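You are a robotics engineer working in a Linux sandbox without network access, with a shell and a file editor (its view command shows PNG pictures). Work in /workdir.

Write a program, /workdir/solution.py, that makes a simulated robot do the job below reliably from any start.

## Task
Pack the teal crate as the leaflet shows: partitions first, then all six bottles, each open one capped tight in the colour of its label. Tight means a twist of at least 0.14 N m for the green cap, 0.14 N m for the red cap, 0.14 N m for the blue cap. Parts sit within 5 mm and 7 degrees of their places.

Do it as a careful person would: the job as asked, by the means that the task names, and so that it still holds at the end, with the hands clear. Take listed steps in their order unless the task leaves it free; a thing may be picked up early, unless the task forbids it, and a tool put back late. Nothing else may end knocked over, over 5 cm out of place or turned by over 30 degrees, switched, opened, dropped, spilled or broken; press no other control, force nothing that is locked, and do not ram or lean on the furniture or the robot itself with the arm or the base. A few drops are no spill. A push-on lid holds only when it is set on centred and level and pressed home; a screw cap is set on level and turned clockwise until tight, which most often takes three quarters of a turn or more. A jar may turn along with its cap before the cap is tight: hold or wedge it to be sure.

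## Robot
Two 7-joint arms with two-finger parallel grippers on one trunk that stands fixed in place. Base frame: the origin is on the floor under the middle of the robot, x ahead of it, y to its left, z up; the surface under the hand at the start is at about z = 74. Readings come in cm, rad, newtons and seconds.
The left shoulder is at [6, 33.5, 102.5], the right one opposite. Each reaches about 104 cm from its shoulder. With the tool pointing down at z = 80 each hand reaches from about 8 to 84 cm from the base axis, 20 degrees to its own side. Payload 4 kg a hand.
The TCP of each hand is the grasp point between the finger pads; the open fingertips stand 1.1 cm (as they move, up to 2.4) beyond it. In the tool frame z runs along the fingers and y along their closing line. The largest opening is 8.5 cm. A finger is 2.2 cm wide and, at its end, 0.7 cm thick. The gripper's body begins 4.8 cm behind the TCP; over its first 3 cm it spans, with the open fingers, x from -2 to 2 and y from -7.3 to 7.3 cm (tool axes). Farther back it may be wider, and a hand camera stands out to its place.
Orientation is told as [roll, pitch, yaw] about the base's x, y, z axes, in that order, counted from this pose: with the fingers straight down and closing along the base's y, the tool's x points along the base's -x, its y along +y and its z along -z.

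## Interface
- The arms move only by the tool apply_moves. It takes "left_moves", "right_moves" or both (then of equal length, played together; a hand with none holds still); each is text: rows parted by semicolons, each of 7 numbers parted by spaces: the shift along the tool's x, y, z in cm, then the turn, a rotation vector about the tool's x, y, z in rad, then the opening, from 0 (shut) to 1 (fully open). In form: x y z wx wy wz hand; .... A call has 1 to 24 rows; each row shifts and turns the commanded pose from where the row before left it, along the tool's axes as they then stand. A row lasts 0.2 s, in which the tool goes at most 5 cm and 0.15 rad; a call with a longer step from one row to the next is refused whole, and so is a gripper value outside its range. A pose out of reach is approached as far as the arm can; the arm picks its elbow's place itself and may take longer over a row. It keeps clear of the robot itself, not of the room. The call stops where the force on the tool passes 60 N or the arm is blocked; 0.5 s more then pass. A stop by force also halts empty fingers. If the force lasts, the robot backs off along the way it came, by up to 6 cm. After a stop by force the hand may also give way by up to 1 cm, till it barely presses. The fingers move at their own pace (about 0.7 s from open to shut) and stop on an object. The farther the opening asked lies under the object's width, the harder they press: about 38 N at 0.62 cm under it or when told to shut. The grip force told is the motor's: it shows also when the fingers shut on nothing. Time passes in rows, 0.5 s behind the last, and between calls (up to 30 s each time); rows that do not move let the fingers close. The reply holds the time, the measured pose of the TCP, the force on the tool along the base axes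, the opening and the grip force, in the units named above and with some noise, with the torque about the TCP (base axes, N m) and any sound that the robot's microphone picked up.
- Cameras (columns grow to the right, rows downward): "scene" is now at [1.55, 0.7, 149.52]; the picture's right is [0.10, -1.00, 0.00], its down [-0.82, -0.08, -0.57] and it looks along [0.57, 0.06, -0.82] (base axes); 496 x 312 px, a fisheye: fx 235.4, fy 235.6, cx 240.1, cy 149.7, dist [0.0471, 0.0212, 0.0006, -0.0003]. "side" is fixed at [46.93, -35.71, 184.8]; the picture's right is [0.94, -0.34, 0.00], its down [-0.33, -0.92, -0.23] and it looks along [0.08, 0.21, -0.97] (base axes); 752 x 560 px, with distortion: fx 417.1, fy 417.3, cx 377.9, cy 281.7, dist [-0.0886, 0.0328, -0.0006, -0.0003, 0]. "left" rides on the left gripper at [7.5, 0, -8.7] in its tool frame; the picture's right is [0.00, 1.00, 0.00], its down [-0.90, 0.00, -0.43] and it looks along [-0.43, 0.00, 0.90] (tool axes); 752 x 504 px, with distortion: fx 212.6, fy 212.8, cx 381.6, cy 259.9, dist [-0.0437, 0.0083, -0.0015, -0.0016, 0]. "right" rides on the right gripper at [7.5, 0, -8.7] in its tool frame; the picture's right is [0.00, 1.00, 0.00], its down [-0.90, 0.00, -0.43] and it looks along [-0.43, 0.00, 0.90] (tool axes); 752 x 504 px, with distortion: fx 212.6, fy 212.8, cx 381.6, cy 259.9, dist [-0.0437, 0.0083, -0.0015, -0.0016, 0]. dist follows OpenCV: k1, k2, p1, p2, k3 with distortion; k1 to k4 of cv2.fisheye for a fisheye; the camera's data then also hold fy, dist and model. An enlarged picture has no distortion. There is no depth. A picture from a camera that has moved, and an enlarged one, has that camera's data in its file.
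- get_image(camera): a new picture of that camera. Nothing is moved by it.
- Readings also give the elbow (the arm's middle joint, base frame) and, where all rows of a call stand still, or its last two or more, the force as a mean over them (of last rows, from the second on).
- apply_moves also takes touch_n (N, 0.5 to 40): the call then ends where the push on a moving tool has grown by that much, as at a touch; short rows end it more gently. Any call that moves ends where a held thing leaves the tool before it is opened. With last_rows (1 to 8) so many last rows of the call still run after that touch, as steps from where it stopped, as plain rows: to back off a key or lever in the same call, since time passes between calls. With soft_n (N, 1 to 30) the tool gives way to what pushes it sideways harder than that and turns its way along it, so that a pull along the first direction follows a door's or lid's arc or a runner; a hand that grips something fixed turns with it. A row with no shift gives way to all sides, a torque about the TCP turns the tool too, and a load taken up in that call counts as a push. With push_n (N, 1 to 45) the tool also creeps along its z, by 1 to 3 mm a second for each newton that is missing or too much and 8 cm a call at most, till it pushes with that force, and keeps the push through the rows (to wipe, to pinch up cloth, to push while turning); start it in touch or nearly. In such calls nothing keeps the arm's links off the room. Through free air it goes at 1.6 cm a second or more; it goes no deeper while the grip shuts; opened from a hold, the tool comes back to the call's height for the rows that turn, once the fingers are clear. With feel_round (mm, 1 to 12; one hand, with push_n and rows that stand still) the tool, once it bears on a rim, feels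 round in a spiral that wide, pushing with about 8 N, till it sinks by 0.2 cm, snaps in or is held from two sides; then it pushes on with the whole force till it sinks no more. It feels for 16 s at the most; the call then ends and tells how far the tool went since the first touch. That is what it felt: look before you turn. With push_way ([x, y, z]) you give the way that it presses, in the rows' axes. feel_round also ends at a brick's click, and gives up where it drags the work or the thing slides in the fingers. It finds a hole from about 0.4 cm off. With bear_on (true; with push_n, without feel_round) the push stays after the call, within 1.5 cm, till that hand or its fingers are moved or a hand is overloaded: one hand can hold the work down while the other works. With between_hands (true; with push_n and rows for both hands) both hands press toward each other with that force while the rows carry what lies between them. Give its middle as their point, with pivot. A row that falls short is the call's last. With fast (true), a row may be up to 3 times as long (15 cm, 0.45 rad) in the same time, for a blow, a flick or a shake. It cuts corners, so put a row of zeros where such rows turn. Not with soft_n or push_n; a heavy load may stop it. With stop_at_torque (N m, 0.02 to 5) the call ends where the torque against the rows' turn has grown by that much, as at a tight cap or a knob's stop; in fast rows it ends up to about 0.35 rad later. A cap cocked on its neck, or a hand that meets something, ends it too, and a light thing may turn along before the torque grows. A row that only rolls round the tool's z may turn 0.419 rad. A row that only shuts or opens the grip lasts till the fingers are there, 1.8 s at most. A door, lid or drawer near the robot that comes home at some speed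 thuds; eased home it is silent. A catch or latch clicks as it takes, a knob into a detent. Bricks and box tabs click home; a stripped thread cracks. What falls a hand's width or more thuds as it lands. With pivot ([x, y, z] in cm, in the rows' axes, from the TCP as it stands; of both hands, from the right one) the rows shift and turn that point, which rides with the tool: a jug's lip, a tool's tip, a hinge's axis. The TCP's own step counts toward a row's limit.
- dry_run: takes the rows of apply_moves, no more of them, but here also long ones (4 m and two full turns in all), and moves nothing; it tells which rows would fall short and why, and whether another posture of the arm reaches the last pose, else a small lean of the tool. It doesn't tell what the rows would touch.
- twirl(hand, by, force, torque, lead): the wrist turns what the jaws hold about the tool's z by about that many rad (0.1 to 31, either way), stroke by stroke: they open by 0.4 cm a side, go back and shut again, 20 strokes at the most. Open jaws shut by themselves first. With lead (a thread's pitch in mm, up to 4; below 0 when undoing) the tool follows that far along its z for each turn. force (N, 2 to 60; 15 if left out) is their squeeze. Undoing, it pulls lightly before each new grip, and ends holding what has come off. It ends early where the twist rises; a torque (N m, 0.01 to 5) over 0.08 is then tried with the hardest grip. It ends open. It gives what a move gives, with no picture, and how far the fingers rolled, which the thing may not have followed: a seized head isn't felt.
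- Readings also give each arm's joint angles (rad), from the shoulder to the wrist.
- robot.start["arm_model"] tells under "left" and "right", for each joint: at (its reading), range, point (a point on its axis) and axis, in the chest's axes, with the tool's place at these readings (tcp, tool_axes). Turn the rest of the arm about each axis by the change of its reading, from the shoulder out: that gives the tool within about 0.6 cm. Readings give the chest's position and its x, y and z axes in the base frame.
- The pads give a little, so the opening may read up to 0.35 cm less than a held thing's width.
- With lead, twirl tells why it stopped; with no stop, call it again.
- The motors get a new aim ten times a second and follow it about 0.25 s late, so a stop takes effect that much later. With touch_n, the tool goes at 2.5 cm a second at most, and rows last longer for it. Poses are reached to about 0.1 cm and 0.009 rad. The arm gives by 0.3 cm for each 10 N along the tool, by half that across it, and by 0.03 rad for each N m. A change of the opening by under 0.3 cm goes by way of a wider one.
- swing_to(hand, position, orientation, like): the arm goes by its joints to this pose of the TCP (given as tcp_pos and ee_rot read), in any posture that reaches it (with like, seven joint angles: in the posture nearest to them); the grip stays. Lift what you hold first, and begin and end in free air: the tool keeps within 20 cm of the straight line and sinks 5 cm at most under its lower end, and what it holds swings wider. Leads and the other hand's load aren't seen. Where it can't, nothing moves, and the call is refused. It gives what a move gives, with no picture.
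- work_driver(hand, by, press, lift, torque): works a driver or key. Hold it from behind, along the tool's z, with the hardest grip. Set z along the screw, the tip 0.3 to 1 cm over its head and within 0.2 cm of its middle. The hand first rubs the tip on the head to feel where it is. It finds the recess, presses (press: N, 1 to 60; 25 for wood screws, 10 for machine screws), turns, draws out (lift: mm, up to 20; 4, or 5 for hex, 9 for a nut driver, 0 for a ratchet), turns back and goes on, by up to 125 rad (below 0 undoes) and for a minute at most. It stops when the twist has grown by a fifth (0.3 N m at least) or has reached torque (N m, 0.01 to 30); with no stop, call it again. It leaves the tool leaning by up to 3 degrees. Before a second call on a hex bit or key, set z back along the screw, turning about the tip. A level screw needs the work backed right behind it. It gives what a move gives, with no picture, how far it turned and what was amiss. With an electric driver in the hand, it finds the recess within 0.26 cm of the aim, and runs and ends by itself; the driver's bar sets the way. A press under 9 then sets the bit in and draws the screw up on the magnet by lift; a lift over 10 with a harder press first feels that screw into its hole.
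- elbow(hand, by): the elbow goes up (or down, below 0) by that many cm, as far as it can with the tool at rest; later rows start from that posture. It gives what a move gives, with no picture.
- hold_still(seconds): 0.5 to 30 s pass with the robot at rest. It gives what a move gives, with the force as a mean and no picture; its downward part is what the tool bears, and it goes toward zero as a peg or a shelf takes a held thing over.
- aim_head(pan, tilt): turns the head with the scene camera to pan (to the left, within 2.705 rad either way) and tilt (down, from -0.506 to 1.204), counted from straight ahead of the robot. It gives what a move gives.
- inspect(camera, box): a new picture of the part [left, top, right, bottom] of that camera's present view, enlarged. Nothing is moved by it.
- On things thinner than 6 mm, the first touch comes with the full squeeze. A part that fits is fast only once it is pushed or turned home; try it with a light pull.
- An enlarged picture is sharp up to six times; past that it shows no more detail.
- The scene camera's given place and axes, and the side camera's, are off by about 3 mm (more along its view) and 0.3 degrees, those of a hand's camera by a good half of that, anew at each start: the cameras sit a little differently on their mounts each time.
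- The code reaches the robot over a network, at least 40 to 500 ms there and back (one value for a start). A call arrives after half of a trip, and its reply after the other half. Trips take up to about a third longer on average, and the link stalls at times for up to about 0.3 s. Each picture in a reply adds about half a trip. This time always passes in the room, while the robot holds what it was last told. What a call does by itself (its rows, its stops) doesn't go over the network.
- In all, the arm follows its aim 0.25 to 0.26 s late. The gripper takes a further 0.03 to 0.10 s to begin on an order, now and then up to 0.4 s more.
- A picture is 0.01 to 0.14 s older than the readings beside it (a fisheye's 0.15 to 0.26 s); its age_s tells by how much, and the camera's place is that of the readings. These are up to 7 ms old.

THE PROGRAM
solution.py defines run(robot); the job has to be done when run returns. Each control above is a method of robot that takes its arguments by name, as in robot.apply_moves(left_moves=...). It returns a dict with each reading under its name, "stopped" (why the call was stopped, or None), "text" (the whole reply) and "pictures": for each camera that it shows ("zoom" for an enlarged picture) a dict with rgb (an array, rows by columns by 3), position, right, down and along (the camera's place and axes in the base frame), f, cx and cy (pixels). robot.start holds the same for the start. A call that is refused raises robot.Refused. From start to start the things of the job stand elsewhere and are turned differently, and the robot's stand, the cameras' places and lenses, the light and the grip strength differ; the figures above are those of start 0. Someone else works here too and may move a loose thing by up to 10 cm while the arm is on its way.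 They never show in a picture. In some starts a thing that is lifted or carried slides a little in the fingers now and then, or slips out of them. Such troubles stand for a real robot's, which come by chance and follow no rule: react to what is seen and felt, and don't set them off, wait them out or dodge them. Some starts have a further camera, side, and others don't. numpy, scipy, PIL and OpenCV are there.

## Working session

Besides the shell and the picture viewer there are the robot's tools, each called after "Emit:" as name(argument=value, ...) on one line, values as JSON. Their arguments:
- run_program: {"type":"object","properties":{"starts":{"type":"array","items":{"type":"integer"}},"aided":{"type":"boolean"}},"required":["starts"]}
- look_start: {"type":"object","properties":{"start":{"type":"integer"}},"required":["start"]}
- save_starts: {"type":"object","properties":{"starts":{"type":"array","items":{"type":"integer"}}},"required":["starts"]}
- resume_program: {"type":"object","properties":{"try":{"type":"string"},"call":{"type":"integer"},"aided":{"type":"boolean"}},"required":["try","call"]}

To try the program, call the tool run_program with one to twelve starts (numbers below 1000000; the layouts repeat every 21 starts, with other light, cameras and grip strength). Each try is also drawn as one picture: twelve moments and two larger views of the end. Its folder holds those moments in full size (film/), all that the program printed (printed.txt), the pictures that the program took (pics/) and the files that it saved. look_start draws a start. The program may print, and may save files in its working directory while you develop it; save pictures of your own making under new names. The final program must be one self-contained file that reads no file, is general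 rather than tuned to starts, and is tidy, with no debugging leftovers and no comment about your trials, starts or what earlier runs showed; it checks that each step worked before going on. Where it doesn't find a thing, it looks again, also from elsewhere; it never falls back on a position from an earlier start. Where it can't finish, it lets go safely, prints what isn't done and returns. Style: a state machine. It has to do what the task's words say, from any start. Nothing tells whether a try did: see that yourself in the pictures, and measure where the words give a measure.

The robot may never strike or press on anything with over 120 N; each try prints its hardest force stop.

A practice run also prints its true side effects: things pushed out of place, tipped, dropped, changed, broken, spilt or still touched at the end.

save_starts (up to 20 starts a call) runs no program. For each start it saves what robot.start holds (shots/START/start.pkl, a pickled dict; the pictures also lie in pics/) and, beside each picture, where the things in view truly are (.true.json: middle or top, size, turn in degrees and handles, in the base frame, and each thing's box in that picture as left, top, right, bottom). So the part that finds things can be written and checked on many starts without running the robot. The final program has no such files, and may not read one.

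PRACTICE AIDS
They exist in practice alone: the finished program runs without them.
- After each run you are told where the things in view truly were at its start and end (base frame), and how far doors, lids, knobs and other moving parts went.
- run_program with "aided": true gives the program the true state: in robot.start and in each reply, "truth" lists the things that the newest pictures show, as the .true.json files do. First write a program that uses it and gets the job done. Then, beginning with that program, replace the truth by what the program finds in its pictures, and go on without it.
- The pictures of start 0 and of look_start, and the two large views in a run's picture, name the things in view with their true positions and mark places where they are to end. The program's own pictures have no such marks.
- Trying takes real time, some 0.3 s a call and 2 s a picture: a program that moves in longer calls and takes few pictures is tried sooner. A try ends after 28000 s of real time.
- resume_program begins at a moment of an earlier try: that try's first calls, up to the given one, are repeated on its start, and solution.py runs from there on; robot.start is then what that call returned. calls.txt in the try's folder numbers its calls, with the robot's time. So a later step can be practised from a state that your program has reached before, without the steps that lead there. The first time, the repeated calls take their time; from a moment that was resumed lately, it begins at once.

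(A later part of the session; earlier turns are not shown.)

Emit:
run_program(starts=[197,198,212,213,214,231,232,233,234,235,236,237], aided=true)

```text
start 197: the program ran to its end; ended at 897 s after 350 calls; force stops 0; side effects: none; picture: runs/031_start197/film.png
truly, at the start (base frame, cm): refill crate middle [69.2, 3.3, 77.4], turned 92.0 degrees; long partition middle [78.2, 30.6, 77.6], turned -121.0 degrees; short partition middle [72.7, 36.3, 77.6], turned -121.0 degrees; short partition middle [73.9, 30.9, 77.6], turned -121.0 degrees; ketchup bottle middle [62.9, 17.9, 81.2], turned -173.0 degrees; fish sauce bottle middle [49.5, 12.0, 81.2], turned 34.0 degrees; chilli sauce bottle middle [52.0, 34.8, 81.2], turned 21.0 degrees; vinegar bottle middle [62.7, -39.1, 81.0], turned -1.0 degrees; soy sauce bottle middle [57.5, -19.5, 81.0], turned 76.0 degrees; cooking oil bottle middle [74.6, -20.5, 81.0], turned 8.0 degrees; green cap middle [64.3, -25.5, 74.8], turned 132.0 degrees; red cap middle [55.7, -28.2, 74.8], turned 84.0 degrees; blue cap middle [51.8, 3.6, 74.8], turned 105.0 degrees
truly, at the end (base frame, cm): refill crate middle [69.2, 3.3, 77.4], turned 92.0 degrees; long partition middle [69.2, 3.3, 77.5], turned -88.0 degrees; short partition middle [69.4, 0.7, 77.5], turned -178.0 degrees; short partition middle [69.1, 6.0, 77.5], turned -178.0 degrees; ketchup bottle middle [62.9, 17.9, 81.2], turned -173.0 degrees; fish sauce bottle middle [49.5, 12.0, 81.2], turned 34.0 degrees; chilli sauce bottle middle [52.0, 34.8, 81.2], turned 21.0 degrees; vinegar bottle middle [62.7, -39.1, 81.0], turned -1.0 degrees; soy sauce bottle middle [57.5, -19.5, 81.0], turned 76.0 degrees; cooking oil bottle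 middle [74.6, -20.5, 81.0], turned 8.0 degrees; green cap middle [64.3, -25.5, 74.8], turned 132.0 degrees; red cap middle [55.7, -28.2, 74.8], turned 84.0 degrees; blue cap middle [51.8, 3.6, 74.8], turned 105.0 degrees
Trouble with the long partition: dropped on purpose
Trouble with the first short partition: the left hand did not get through: stopped in row 8 (left hand): the held thing left the tool; the commanded pose is now the measured one
Trouble with the first short partition: dropped on purpose
Trouble with the first short partition: the first short partition is not where it was
Trouble with the second short partition: dropped on purpose
Not done: the ketchup bottle is not in its place; the fish sauce bottle is not in its place; the chilli sauce bottle is not in its place; the vinegar bottle is not in its place; the soy sauce bottle is not in its place; the cooking oil bottle is not in its place; the green cap is not in its place; the red cap is not in its place; the blue cap is not in its place

start 198: the program ran to its end; ended at 862 s after 324 calls; force stops 0; side effects: none; picture: runs/031_start198/film.png
truly, at the start (base frame, cm): refill crate middle [56.1, -22.0, 77.4], turned -83.0 degrees; long partition middle [69.1, 19.1, 77.6], turned -110.0 degrees; short partition middle [62.6, 23.5, 77.6], turned -110.0 degrees; short partition middle [64.8, 18.5, 77.6], turned -110.0 degrees; ketchup bottle middle [43.8, 6.4, 81.2], turned -41.0 degrees; fish sauce bottle middle [43.5, 18.7, 81.2], turned -90.0 degrees; chilli sauce bottle middle [53.0, 15.4, 81.2], turned 103.0 degrees; vinegar bottle middle [73.4, -45.5, 81.0], turned -5.0 degrees; soy sauce bottle middle [68.7, -24.0, 81.0], turned -30.0 degrees; cooking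 oil bottle middle [74.0, -16.5, 81.0], turned -103.0 degrees; green cap middle [67.4, -39.8, 74.8], turned 82.0 degrees; red cap middle [58.5, -48.3, 74.8], turned -166.0 degrees; blue cap middle [45.6, -4.3, 74.8], turned -8.0 degrees; partition holder middle [65.5, 20.4, 75.0], turned -110.0 degrees
truly, at the end (base frame, cm): refill crate middle [56.1, -22.2, 77.4], turned -83.0 degrees; long partition middle [56.0, -22.2, 77.5], turned -84.0 degrees; short partition middle [55.7, -19.5, 77.5], turned -173.0 degrees; short partition middle [56.4, -24.9, 77.5], turned -173.0 degrees; ketchup bottle middle [43.8, 6.4, 81.2], turned -41.0 degrees; fish sauce bottle middle [43.5, 18.7, 81.2], turned -90.0 degrees; chilli sauce bottle middle [53.0, 15.4, 81.2], turned 103.0 degrees; vinegar bottle middle [73.4, -45.5, 81.0], turned -5.0 degrees; soy sauce bottle middle [68.7, -24.0, 81.0], turned -30.0 degrees; cooking oil bottle middle [74.0, -16.5, 81.0], turned -103.0 degrees; green cap middle [67.4, -39.8, 74.8], turned 82.0 degrees; red cap middle [58.5, -48.3, 74.8], turned -166.0 degrees; blue cap middle [45.6, -4.3, 74.8], turned -8.0 degrees
Trouble with the long partition: dropped on purpose
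Trouble with the first short partition: dropped on purpose
Trouble with the second short partition: dropped on purpose
Not done: the ketchup bottle is not in its place; the fish sauce bottle is not in its place; the chilli sauce bottle is not in its place; the vinegar bottle is not in its place; the soy sauce bottle is not in its place; the cooking oil bottle is not in its place; the green cap is not in its place; the red cap is not in its place; the blue cap is not in its place

start 212: the program ran to its end; ended at 1141 s after 414 calls; force stops 0; side effects: none; picture: runs/031_start212/film.png
truly, at the start (base frame, cm): refill crate middle [67.9, -2.0, 77.4], turned 170.0 degrees; long partition middle [72.6, 16.9, 77.6], turned -104.0 degrees; short partition middle [65.7, 20.7, 77.6], turned -104.0 degrees; short partition middle [68.4, 15.9, 77.6], turned -104.0 degrees; ketchup bottle middle [76.0, 37.9, 81.2], turned 27.0 degrees; fish sauce bottle middle [52.5, 20.3, 81.2], turned 46.0 degrees; chilli sauce bottle middle [54.3, 34.3, 81.2], turned -7.0 degrees; vinegar bottle middle [57.2, -53.6, 81.0], turned -36.0 degrees; soy sauce bottle middle [75.9, -22.5, 81.0], turned -3.0 degrees; cooking oil bottle middle [66.2, -41.0, 81.0], turned -145.0 degrees; green cap middle [46.3, -32.0, 74.8], turned -6.0 degrees; red cap middle [57.6, -39.6, 74.8], turned 29.0 degrees; blue cap middle [79.5, -38.3, 74.8], turned 67.0 degrees; partition holder middle [68.9, 17.8, 75.0], turned -104.0 degrees
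truly, at the end (base frame, cm): refill crate middle [67.6, -2.1, 77.4], turned 170.0 degrees; long partition middle [67.7, -2.1, 77.5], turned 170.0 degrees; short partition middle [65.0, -1.6, 77.5], turned 80.0 degrees; short partition middle [70.4, -2.6, 77.5], turned -100.0 degrees; ketchup bottle middle [76.0, 37.9, 81.2], turned 27.0 degrees; fish sauce bottle middle [52.5, 20.3, 81.2], turned 46.0 degrees; chilli sauce bottle middle [54.3, 34.3, 81.2], turned -7.0 degrees; vinegar bottle middle [57.2, -53.6, 81.0], turned -36.0 degrees; soy sauce bottle middle [75.9, -22.5, 81.0], turned -3.0 degrees; cooking oil bottle middle [66.2, -41.0, 81.0], turned -145.0 degrees; green cap middle [46.3, -32.0, 74.8], turned -6.0 degrees; red cap middle [57.6, -39.6, 74.8], turned 29.0 degrees; blue cap middle [79.5, -38.3, 74.8], turned 67.0 degrees
Trouble with the long partition: dropped on purpose
Trouble with the long partition: the left hand did not get through: stopped in row 8 (left hand): the held thing left the tool; the commanded pose is now the measured one
Trouble with the first short partition: dropped on purpose
Trouble with the first short partition: the left arm did not end its swing
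Trouble with the second short partition: dropped on purpose
Not done: the ketchup bottle is not in its place; the fish sauce bottle is not in its place; the chilli sauce bottle is not in its place; the vinegar bottle is not in its place; the soy sauce bottle is not in its place; the cooking oil bottle is not in its place; the green cap is not in its place; the red cap is not in its place; the blue cap is not in its place

start 213: the program ran to its end; ended at 748 s after 316 calls; force stops 0; side effects: none; picture: runs/031_start213/film.png
truly, at the start (base frame, cm): refill crate middle [67.5, -11.5, 77.4], turned -168.0 degrees; long partition middle [73.4, 14.9, 77.6], turned -89.0 degrees; short partition middle [65.8, 16.7, 77.6], turned -89.0 degrees; short partition middle [69.7, 12.8, 77.6], turned -89.0 degrees; ketchup bottle middle [58.8, 10.6, 81.2], turned -128.0 degrees; fish sauce bottle middle [49.6, -3.8, 81.2], turned -66.0 degrees; chilli sauce bottle middle [52.2, 28.9, 81.2], turned 166.0 degrees; vinegar bottle middle [68.2, -24.5, 81.0], turned 8.0 degrees; soy sauce bottle middle [51.0, -14.4, 81.0], turned -23.0 degrees; cooking oil bottle middle [59.1, -32.2, 81.0], turned 57.0 degrees; green cap middle [54.1, -54.6, 74.8], turned -40.0 degrees; red cap middle [73.9, -31.8, 74.8], turned 58.0 degrees; blue cap middle [76.2, -56.9, 74.8], turned 51.0 degrees; partition holder middle [69.6, 14.8, 75.0], turned -89.0 degrees
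truly, at the end (base frame, cm): refill crate middle [67.4, -11.7, 77.4], turned -169.0 degrees; long partition middle [67.4, -11.6, 77.5], turned 11.0 degrees; short partition middle [70.1, -11.1, 77.5], turned -79.0 degrees; short partition middle [64.8, -12.2, 77.5], turned -78.0 degrees; ketchup bottle middle [58.8, 10.6, 81.2], turned -128.0 degrees; fish sauce bottle middle [49.6, -3.8, 81.2], turned -66.0 degrees; chilli sauce bottle middle [52.2, 28.9, 81.2], turned 166.0 degrees; vinegar bottle middle [68.2, -24.5, 81.0], turned 8.0 degrees; soy sauce bottle middle [51.0, -14.4, 81.0], turned -23.0 degrees; cooking oil bottle middle [59.1, -32.2, 81.0], turned 57.0 degrees; green cap middle [54.1, -54.6, 74.8], turned -40.0 degrees; red cap middle [73.9, -31.8, 74.8], turned 58.0 degrees; blue cap middle [76.2, -56.9, 74.8], turned 51.0 degrees
Trouble with the long partition: dropped on purpose
Trouble with the first short partition: the first short partition is not where it was
Trouble with the first short partition: dropped on purpose
Trouble with the second short partition: the second short partition is not where it was
Trouble with the second short partition: dropped on purpose
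Not done: the ketchup bottle is not in its place; the fish sauce bottle is not in its place; the chilli sauce bottle is not in its place; the vinegar bottle is not in its place; the soy sauce bottle is not in its place; the cooking oil bottle is not in its place; the green cap is not in its place; the red cap is not in its place; the blue cap is not in its place

start 214: the program ran to its end; ended at 1060 s after 397 calls; force stops 0; side effects: none; picture: runs/031_start214/film.png
truly, at the start (base frame, cm): refill crate middle [59.8, -2.6, 77.4], turned 92.0 degrees; long partition middle [75.5, 30.7, 77.6], turned -80.0 degrees; short partition middle [67.7, 31.4, 77.6], turned -80.0 degrees; short partition middle [72.1, 28.1, 77.6], turned -80.0 degrees; ketchup bottle middle [60.3, 31.6, 81.2], turned -96.0 degrees; fish sauce bottle middle [47.5, 7.9, 81.2], turned 87.0 degrees; chilli sauce bottle middle [51.9, 39.5, 81.2], turned 103.0 degrees; vinegar bottle middle [52.9, -45.7, 81.0], turned -81.0 degrees; soy sauce bottle middle [52.8, -37.9, 81.0], turned -100.0 degrees; cooking oil bottle middle [62.9, -34.3, 81.0], turned -129.0 degrees; green cap middle [71.9, -45.8, 74.8], turned -8.0 degrees; red cap middle [63.4, -42.6, 74.8], turned 84.0 degrees; blue cap middle [51.6, -31.3, 74.8], turned 1.0 degrees; partition holder middle [71.8, 30.1, 75.0], turned -80.0 degrees
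truly, at the end (base frame, cm): refill crate middle [59.8, -2.6, 77.4], turned 92.0 degrees; long partition middle [59.8, -2.6, 77.5], turned -88.0 degrees; short partition middle [59.7, 0.1, 77.5], turned -178.0 degrees; short partition middle [59.9, -5.3, 77.5], turned 2.0 degrees; ketchup bottle middle [60.3, 31.6, 81.2], turned -96.0 degrees; fish sauce bottle middle [47.5, 7.9, 81.2], turned 87.0 degrees; chilli sauce bottle middle [51.9, 39.5, 81.2], turned 103.0 degrees; vinegar bottle middle [52.9, -45.7, 81.0], turned -81.0 degrees; soy sauce bottle middle [52.8, -37.9, 81.0], turned -100.0 degrees; cooking oil bottle middle [62.9, -34.3, 81.0], turned -129.0 degrees; green cap middle [71.9, -45.8, 74.8], turned -8.0 degrees; red cap middle [63.4, -42.6, 74.8], turned 84.0 degrees; blue cap middle [51.6, -31.3, 74.8], turned 1.0 degrees
Trouble with the long partition: dropped on purpose
Trouble with the first short partition: dropped on purpose
Trouble with the second short partition: dropped on purpose
Not done: the ketchup bottle is not in its place; the fish sauce bottle is not in its place; the chilli sauce bottle is not in its place; the vinegar bottle is not in its place; the soy sauce bottle is not in its place; the cooking oil bottle is not in its place; the green cap is not in its place; the red cap is not in its place; the blue cap is not in its place

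start 231: the program ran to its end; ended at 932 s after 387 calls; force stops 0; side effects: none; picture: runs/031_start231/film.png
truly, at the start (base frame, cm): refill crate middle [55.8, -3.1, 77.4], turned 141.0 degrees; long partition middle [75.5, 20.3, 77.6], turned -70.0 degrees; short partition middle [67.7, 19.6, 77.6], turned -70.0 degrees; short partition middle [72.6, 17.1, 77.6], turned -70.0 degrees; ketchup bottle middle [60.2, 41.1, 81.2], turned 128.0 degrees; fish sauce bottle middle [54.9, -24.5, 81.2], turned 137.0 degrees; chilli sauce bottle middle [51.1, 17.9, 81.2], turned -31.0 degrees; vinegar bottle middle [84.9, -32.2, 81.0], turned -37.0 degrees; soy sauce bottle middle [73.0, 2.9, 81.0], turned -70.0 degrees; cooking oil bottle middle [68.8, -50.3, 81.0], turned 22.0 degrees; green cap middle [62.3, -44.9, 74.8], turned -9.0 degrees; red cap middle [49.7, -37.0, 74.8], turned 55.0 degrees; blue cap middle [71.3, -4.7, 74.8], turned -30.0 degrees; partition holder middle [72.0, 19.0, 75.0], turned -70.0 degrees
truly, at the end (base frame, cm): refill crate middle [55.6, -3.2, 77.4], turned 140.0 degrees; long partition middle [55.6, -3.2, 77.5], turned 140.0 degrees; short partition middle [57.6, -4.9, 77.5], turned 50.0 degrees; short partition middle [53.5, -1.4, 77.5], turned -130.0 degrees; ketchup bottle middle [60.2, 41.1, 81.2], turned 128.0 degrees; fish sauce bottle middle [54.9, -24.5, 81.2], turned 137.0 degrees; chilli sauce bottle middle [51.1, 17.9, 81.2], turned -31.0 degrees; vinegar bottle middle [84.9, -32.2, 81.0], turned -37.0 degrees; soy sauce bottle middle [73.0, 2.9, 81.0], turned -70.0 degrees; cooking oil bottle middle [68.8, -50.3, 81.0], turned 22.0 degrees; green cap middle [62.3, -44.9, 74.8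], turned -9.0 degrees; red cap middle [49.7, -37.0, 74.8], turned 55.0 degrees; blue cap middle [71.3, -4.7, 74.8], turned -30.0 degrees
Trouble with the long partition: dropped on purpose
Trouble with the first short partition: the first short partition is not where it was
Trouble with the first short partition: dropped on purpose
Trouble with the second short partition: the second short partition is not where it was
Trouble with the second short partition: dropped on purpose
Not done: the ketchup bottle is not in its place; the fish sauce bottle is not in its place; the chilli sauce bottle is not in its place; the vinegar bottle is not in its place; the soy sauce bottle is not in its place; the cooking oil bottle is not in its place; the green cap is not in its place; the red cap is not in its place; the blue cap is not in its place

start 232: the program ran to its end; ended at 911 s after 375 calls; force stops 0; side effects: none; picture: runs/031_start232/film.png
truly, at the start (base frame, cm): refill crate middle [55.7, 3.6, 77.4], turned -172.0 degrees; long partition middle [69.0, 29.0, 77.6], turned -78.0 degrees; short partition middle [61.2, 29.3, 77.6], turned -78.0 degrees; short partition middle [65.7, 26.2, 77.6], turned -78.0 degrees; ketchup bottle middle [47.7, 44.5, 81.2], turned -157.0 degrees; fish sauce bottle middle [47.9, 30.7, 81.2], turned 75.0 degrees; chilli sauce bottle middle [60.3, 48.7, 81.2], turned 154.0 degrees; vinegar bottle middle [56.8, -8.7, 81.0], turned -159.0 degrees; soy sauce bottle middle [54.6, -25.4, 81.0], turned 105.0 degrees; cooking oil bottle middle [49.3, -15.2, 81.0], turned 79.0 degrees; green cap middle [66.7, -8.0, 74.8], turned -23.0 degrees; red cap middle [74.4, -12.3, 74.8], turned -42.0 degrees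; blue cap middle [73.0, -29.2, 74.8], turned 132.0 degrees; partition holder middle [65.3, 28.2, 75.0], turned -78.0 degrees
truly, at the end (base frame, cm): refill crate middle [55.5, 3.1, 77.4], turned -172.0 degrees; long partition middle [55.5, 3.1, 77.5], turned -173.0 degrees; short partition middle [58.1, 3.5, 77.5], turned 97.0 degrees; short partition middle [52.8, 2.8, 77.5], turned -83.0 degrees; ketchup bottle middle [47.7, 44.5, 81.2], turned -157.0 degrees; fish sauce bottle middle [47.9, 30.7, 81.2], turned 75.0 degrees; chilli sauce bottle middle [60.3, 48.7, 81.2], turned 154.0 degrees; vinegar bottle middle [56.8, -8.7, 81.0], turned -159.0 degrees; soy sauce bottle middle [54.6, -25.4, 81.0], turned 105.0 degrees; cooking oil bottle middle [49.3, -15.2, 81.0], turned 79.0 degrees; green cap middle [66.7, -8.0, 74.8], turned -23.0 degrees; red cap middle [74.4, -12.3, 74.8], turned -42.0 degrees; blue cap middle [73.0, -29.2, 74.8], turned 132.0 degrees
Trouble with the long partition: dropped on purpose
Trouble with the first short partition: dropped on purpose
Trouble with the second short partition: dropped on purpose
Not done: the ketchup bottle is not in its place; the fish sauce bottle is not in its place; the chilli sauce bottle is not in its place; the vinegar bottle is not in its place; the soy sauce bottle is not in its place; the cooking oil bottle is not in its place; the green cap is not in its place; the red cap is not in its place; the blue cap is not in its place

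start 233: the program ran to its end; ended at 537 s after 250 calls; force stops 0; side effects: none; picture: runs/031_start233/film.png
truly, at the start (base frame, cm): refill crate middle [67.9, -2.0, 77.4], turned 170.0 degrees; long partition middle [72.6, 16.9, 77.6], turned -104.0 degrees; short partition middle [65.7, 20.7, 77.6], turned -104.0 degrees; short partition middle [68.4, 15.9, 77.6], turned -104.0 degrees; ketchup bottle middle [76.0, 37.9, 81.2], turned 27.0 degrees; fish sauce bottle middle [52.5, 20.3, 81.2], turned 46.0 degrees; chilli sauce bottle middle [54.3, 34.3, 81.2], turned -7.0 degrees; vinegar bottle middle [57.2, -53.6, 81.0], turned -36.0 degrees; soy sauce bottle middle [75.9, -22.5, 81.0], turned -3.0 degrees; cooking oil bottle middle [66.2, -41.0, 81.0], turned -145.0 degrees; green cap middle [46.3, -32.0, 74.8], turned -6.0 degrees; red cap middle [57.6, -39.6, 74.8], turned 29.0 degrees; blue cap middle [79.5, -38.3, 74.8], turned 67.0 degrees; partition holder middle [68.9, 17.8, 75.0], turned -104.0 degrees
truly, at the end (base frame, cm): refill crate middle [67.7, -2.1, 77.4], turned 170.0 degrees; long partition middle [67.7, -2.1, 77.5], turned 171.0 degrees; short partition middle [65.1, -1.7, 77.5], turned -99.0 degrees; short partition middle [70.3, -2.6, 77.5], turned -99.0 degrees; ketchup bottle middle [76.0, 37.9, 81.2], turned 27.0 degrees; fish sauce bottle middle [52.5, 20.3, 81.2], turned 46.0 degrees; chilli sauce bottle middle [54.3, 34.3, 81.2], turned -7.0 degrees; vinegar bottle middle [57.2, -53.6, 81.0], turned -36.0 degrees; soy sauce bottle middle [75.9, -22.5, 81.0], turned -3.0 degrees; cooking oil bottle middle [66.2, -41.0, 81.0], turned -145.0 degrees; green cap middle [46.3, -32.0, 74.8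], turned -6.0 degrees; red cap middle [57.6, -39.6, 74.8], turned 29.0 degrees; blue cap middle [79.5, -38.3, 74.8], turned 67.0 degrees
Trouble with the long partition: dropped on purpose
Trouble with the first short partition: dropped on purpose
Trouble with the second short partition: dropped on purpose
Not done: the ketchup bottle is not in its place; the fish sauce bottle is not in its place; the chilli sauce bottle is not in its place; the vinegar bottle is not in its place; the soy sauce bottle is not in its place; the cooking oil bottle is not in its place; the green cap is not in its place; the red cap is not in its place; the blue cap is not in its place

start 234: the program ran to its end; ended at 1107 s after 429 calls; force stops 0; side effects: none; picture: runs/031_start234/film.png
truly, at the start (base frame, cm): refill crate middle [67.5, -11.5, 77.4], turned -168.0 degrees; long partition middle [73.4, 14.9, 77.6], turned -89.0 degrees; short partition middle [65.8, 16.7, 77.6], turned -89.0 degrees; short partition middle [69.7, 12.8, 77.6], turned -89.0 degrees; ketchup bottle middle [58.8, 10.6, 81.2], turned -128.0 degrees; fish sauce bottle middle [49.6, -3.8, 81.2], turned -66.0 degrees; chilli sauce bottle middle [52.2, 28.9, 81.2], turned 166.0 degrees; vinegar bottle middle [68.2, -24.5, 81.0], turned 8.0 degrees; soy sauce bottle middle [51.0, -14.4, 81.0], turned -23.0 degrees; cooking oil bottle middle [59.1, -32.2, 81.0], turned 57.0 degrees; green cap middle [54.1, -54.6, 74.8], turned -40.0 degrees; red cap middle [73.9, -31.8, 74.8], turned 58.0 degrees; blue cap middle [76.2, -56.9, 74.8], turned 51.0 degrees; partition holder middle [69.6, 14.8, 75.0], turned -89.0 degrees
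truly, at the end (base frame, cm): refill crate middle [67.8, -10.1, 77.4], turned -163.0 degrees; long partition middle [67.8, -10.1, 77.5], turned 17.0 degrees; short partition middle [70.4, -9.3, 77.5], turned -73.0 degrees; short partition middle [65.2, -11.0, 77.5], turned -74.0 degrees; ketchup bottle middle [58.8, 10.6, 81.2], turned -128.0 degrees; fish sauce bottle middle [49.6, -3.8, 81.2], turned -66.0 degrees; chilli sauce bottle middle [52.2, 28.9, 81.2], turned 166.0 degrees; vinegar bottle middle [68.2, -24.5, 81.0], turned 8.0 degrees; soy sauce bottle middle [51.0, -14.4, 81.0], turned -23.0 degrees; cooking oil bottle middle [59.1, -32.2, 81.0], turned 57.0 degrees; green cap middle [54.1, -54.6, 74.8], turned -40.0 degrees; red cap middle [73.9, -31.8, 74.8], turned 58.0 degrees; blue cap middle [76.2, -56.9, 74.8], turned 51.0 degrees
Trouble with the long partition: dropped on purpose
Trouble with the long partition: the fingers of the right hand shut to 0.0 cm
Trouble with the first short partition: dropped on purpose
Trouble with the second short partition: the second short partition is not where it was
Trouble with the second short partition: dropped on purpose
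Not done: the ketchup bottle is not in its place; the fish sauce bottle is not in its place; the chilli sauce bottle is not in its place; the vinegar bottle is not in its place; the soy sauce bottle is not in its place; the cooking oil bottle is not in its place; the green cap is not in its place; the red cap is not in its place; the blue cap is not in its place

start 235: the program ran to its end; ended at 612 s after 278 calls; force stops 0; side effects: none; picture: runs/031_start235/film.png
truly, at the start (base frame, cm): refill crate middle [59.8, -2.6, 77.4], turned 92.0 degrees; long partition middle [75.5, 30.7, 77.6], turned -80.0 degrees; short partition middle [67.7, 31.4, 77.6], turned -80.0 degrees; short partition middle [72.1, 28.1, 77.6], turned -80.0 degrees; ketchup bottle middle [60.3, 31.6, 81.2], turned -96.0 degrees; fish sauce bottle middle [47.5, 7.9, 81.2], turned 87.0 degrees; chilli sauce bottle middle [51.9, 39.5, 81.2], turned 103.0 degrees; vinegar bottle middle [52.9, -45.7, 81.0], turned -81.0 degrees; soy sauce bottle middle [52.8, -37.9, 81.0], turned -100.0 degrees; cooking oil bottle middle [62.9, -34.3, 81.0], turned -129.0 degrees; green cap middle [71.9, -45.8, 74.8], turned -8.0 degrees; red cap middle [63.4, -42.6, 74.8], turned 84.0 degrees; blue cap middle [51.6, -31.3, 74.8], turned 1.0 degrees; partition holder middle [71.8, 30.1, 75.0], turned -80.0 degrees
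truly, at the end (base frame, cm): refill crate middle [59.8, -2.7, 77.4], turned 92.0 degrees; long partition middle [59.9, -2.7, 77.5], turned -88.0 degrees; short partition middle [59.8, 0.0, 77.5], turned -178.0 degrees; short partition middle [59.9, -5.5, 77.5], turned 2.0 degrees; ketchup bottle middle [60.3, 31.6, 81.2], turned -96.0 degrees; fish sauce bottle middle [47.5, 7.9, 81.2], turned 87.0 degrees; chilli sauce bottle middle [51.9, 39.5, 81.2], turned 103.0 degrees; vinegar bottle middle [52.9, -45.7, 81.0], turned -81.0 degrees; soy sauce bottle middle [52.8, -37.9, 81.0], turned -100.0 degrees; cooking oil bottle middle [62.9, -34.3, 81.0], turned -129.0 degrees; green cap middle [71.9, -45.8, 74.8], turned -8.0 degrees; red cap middle [63.4, -42.6, 74.8], turned 84.0 degrees; blue cap middle [51.6, -31.3, 74.8], turned 1.0 degrees
Trouble with the long partition: dropped on purpose
Trouble with the first short partition: dropped on purpose
Trouble with the second short partition: dropped on purpose
Not done: the ketchup bottle is not in its place; the fish sauce bottle is not in its place; the chilli sauce bottle is not in its place; the vinegar bottle is not in its place; the soy sauce bottle is not in its place; the cooking oil bottle is not in its place; the green cap is not in its place; the red cap is not in its place; the blue cap is not in its place

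start 236: the program ran to its end; ended at 577 s after 287 calls; force stops 0; side effects: none; picture: runs/031_start236/film.png
truly, at the start (base frame, cm): refill crate middle [60.6, 1.9, 77.4], turned 33.0 degrees; long partition middle [67.5, 25.1, 77.6], turned -67.0 degrees; short partition middle [59.7, 24.0, 77.6], turned -67.0 degrees; short partition middle [64.8, 21.8, 77.6], turned -67.0 degrees; ketchup bottle middle [50.1, 32.6, 81.2], turned -50.0 degrees; fish sauce bottle middle [42.9, 8.7, 81.2], turned 73.0 degrees; chilli sauce bottle middle [46.8, 45.2, 81.2], turned -27.0 degrees; vinegar bottle middle [56.4, -18.3, 81.0], turned -176.0 degrees; soy sauce bottle middle [64.0, -32.9, 81.0], turned 68.0 degrees; cooking oil bottle middle [73.4, -14.5, 81.0], turned -71.0 degrees; green cap middle [44.5, -12.4, 74.8], turned -147.0 degrees; red cap middle [68.7, -23.5, 74.8], turned -57.0 degrees; blue cap middle [45.5, 1.0, 74.8], turned 23.0 degrees; partition holder middle [64.0, 23.6, 75.0], turned -67.0 degrees
truly, at the end (base frame, cm): refill crate middle [60.4, 2.2, 77.4], turned 33.0 degrees; long partition middle [60.4, 2.2, 77.5], turned -147.0 degrees; short partition middle [58.2, 0.8, 77.5], turned 123.0 degrees; short partition middle [62.8, 3.6, 77.5], turned -57.0 degrees; ketchup bottle middle [50.1, 32.6, 81.2], turned -50.0 degrees; fish sauce bottle middle [42.9, 8.7, 81.2], turned 73.0 degrees; chilli sauce bottle middle [46.8, 45.2, 81.2], turned -27.0 degrees; vinegar bottle middle [56.4, -18.3, 81.0], turned -176.0 degrees; soy sauce bottle middle [64.0, -32.9, 81.0], turned 68.0 degrees; cooking oil bottle middle [73.4, -14.5, 81.0], turned -71.0 degrees; green cap middle [44.5, -12.4, 74.8], turned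 -147.0 degrees; red cap middle [68.7, -23.5, 74.8], turned -57.0 degrees; blue cap middle [45.5, 1.0, 74.8], turned 23.0 degrees
Trouble with the long partition: dropped on purpose
Trouble with the first short partition: dropped on purpose
Trouble with the second short partition: dropped on purpose
Not done: the ketchup bottle is not in its place; the fish sauce bottle is not in its place; the chilli sauce bottle is not in its place; the vinegar bottle is not in its place; the soy sauce bottle is not in its place; the cooking oil bottle is not in its place; the green cap is not in its place; the red cap is not in its place; the blue cap is not in its place

start 237: the program ran to its end; ended at 1287 s after 580 calls; force stops 0; side effects: none; picture: runs/031_start237/film.png
truly, at the start (base frame, cm): refill crate middle [57.3, -8.5, 77.4], turned 18.0 degrees; long partition middle [72.9, 20.7, 77.6], turned -91.0 degrees; short partition middle [65.3, 22.9, 77.6], turned -91.0 degrees; short partition middle [69.1, 18.8, 77.6], turned -91.0 degrees; ketchup bottle middle [58.0, 15.5, 81.2], turned -94.0 degrees; fish sauce bottle middle [53.8, 6.0, 81.2], turned -81.0 degrees; chilli sauce bottle middle [60.6, 34.2, 81.2], turned -25.0 degrees; vinegar bottle middle [69.4, -49.7, 81.0], turned -75.0 degrees; soy sauce bottle middle [64.9, -23.4, 81.0], turned -10.0 degrees; cooking oil bottle middle [77.8, -27.6, 81.0], turned -179.0 degrees; green cap middle [52.3, -40.9, 74.8], turned -42.0 degrees; red cap middle [67.1, -38.9, 74.8], turned 170.0 degrees; blue cap middle [57.2, -22.4, 74.8], turned 150.0 degrees; partition holder middle [69.1, 20.8, 75.0], turned -91.0 degrees
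truly, at the end (base frame, cm): refill crate middle [57.5, -8.8, 77.4], turned 18.0 degrees; long partition middle [57.5, -8.8, 77.5], turned 18.0 degrees; short partition middle [60.0, -8.0, 77.5], turned -72.0 degrees; short partition middle [54.9, -9.6, 77.5], turned 108.0 degrees; ketchup bottle middle [58.0, 15.5, 81.2], turned -94.0 degrees; fish sauce bottle middle [53.8, 6.0, 81.2], turned -81.0 degrees; chilli sauce bottle middle [60.6, 34.2, 81.2], turned -25.0 degrees; vinegar bottle middle [69.4, -49.7, 81.0], turned -75.0 degrees; soy sauce bottle middle [64.9, -23.4, 81.0], turned -10.0 degrees; cooking oil bottle middle [77.8, -27.6, 81.0], turned -179.0 degrees; green cap middle [52.3, -40.9, 74.8], turned -42.0 degrees; red cap middle [67.1, -38.9, 74.8], turned 170.0 degrees; blue cap middle [57.2, -22.4, 74.8], turned 150.0 degrees
Trouble with the long partition: dropped on purpose
Trouble with the first short partition: it slipped out of the fingers
Trouble with the first short partition: dropped on purpose
Trouble with the first short partition: the first short partition is not where it was
Trouble with the first short partition: it does not go into its place
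Trouble with the first short partition: the first short partition is not where it was
Trouble with the first short partition: the first short partition is not where it was
Trouble with the second short partition: dropped on purpose
Not done: the ketchup bottle is not in its place; the fish sauce bottle is not in its place; the chilli sauce bottle is not in its place; the vinegar bottle is not in its place; the soy sauce bottle is not in its place; the cooking oil bottle is not in its place; the green cap is not in its place; the red cap is not in its place; the blue cap is not in its place
```

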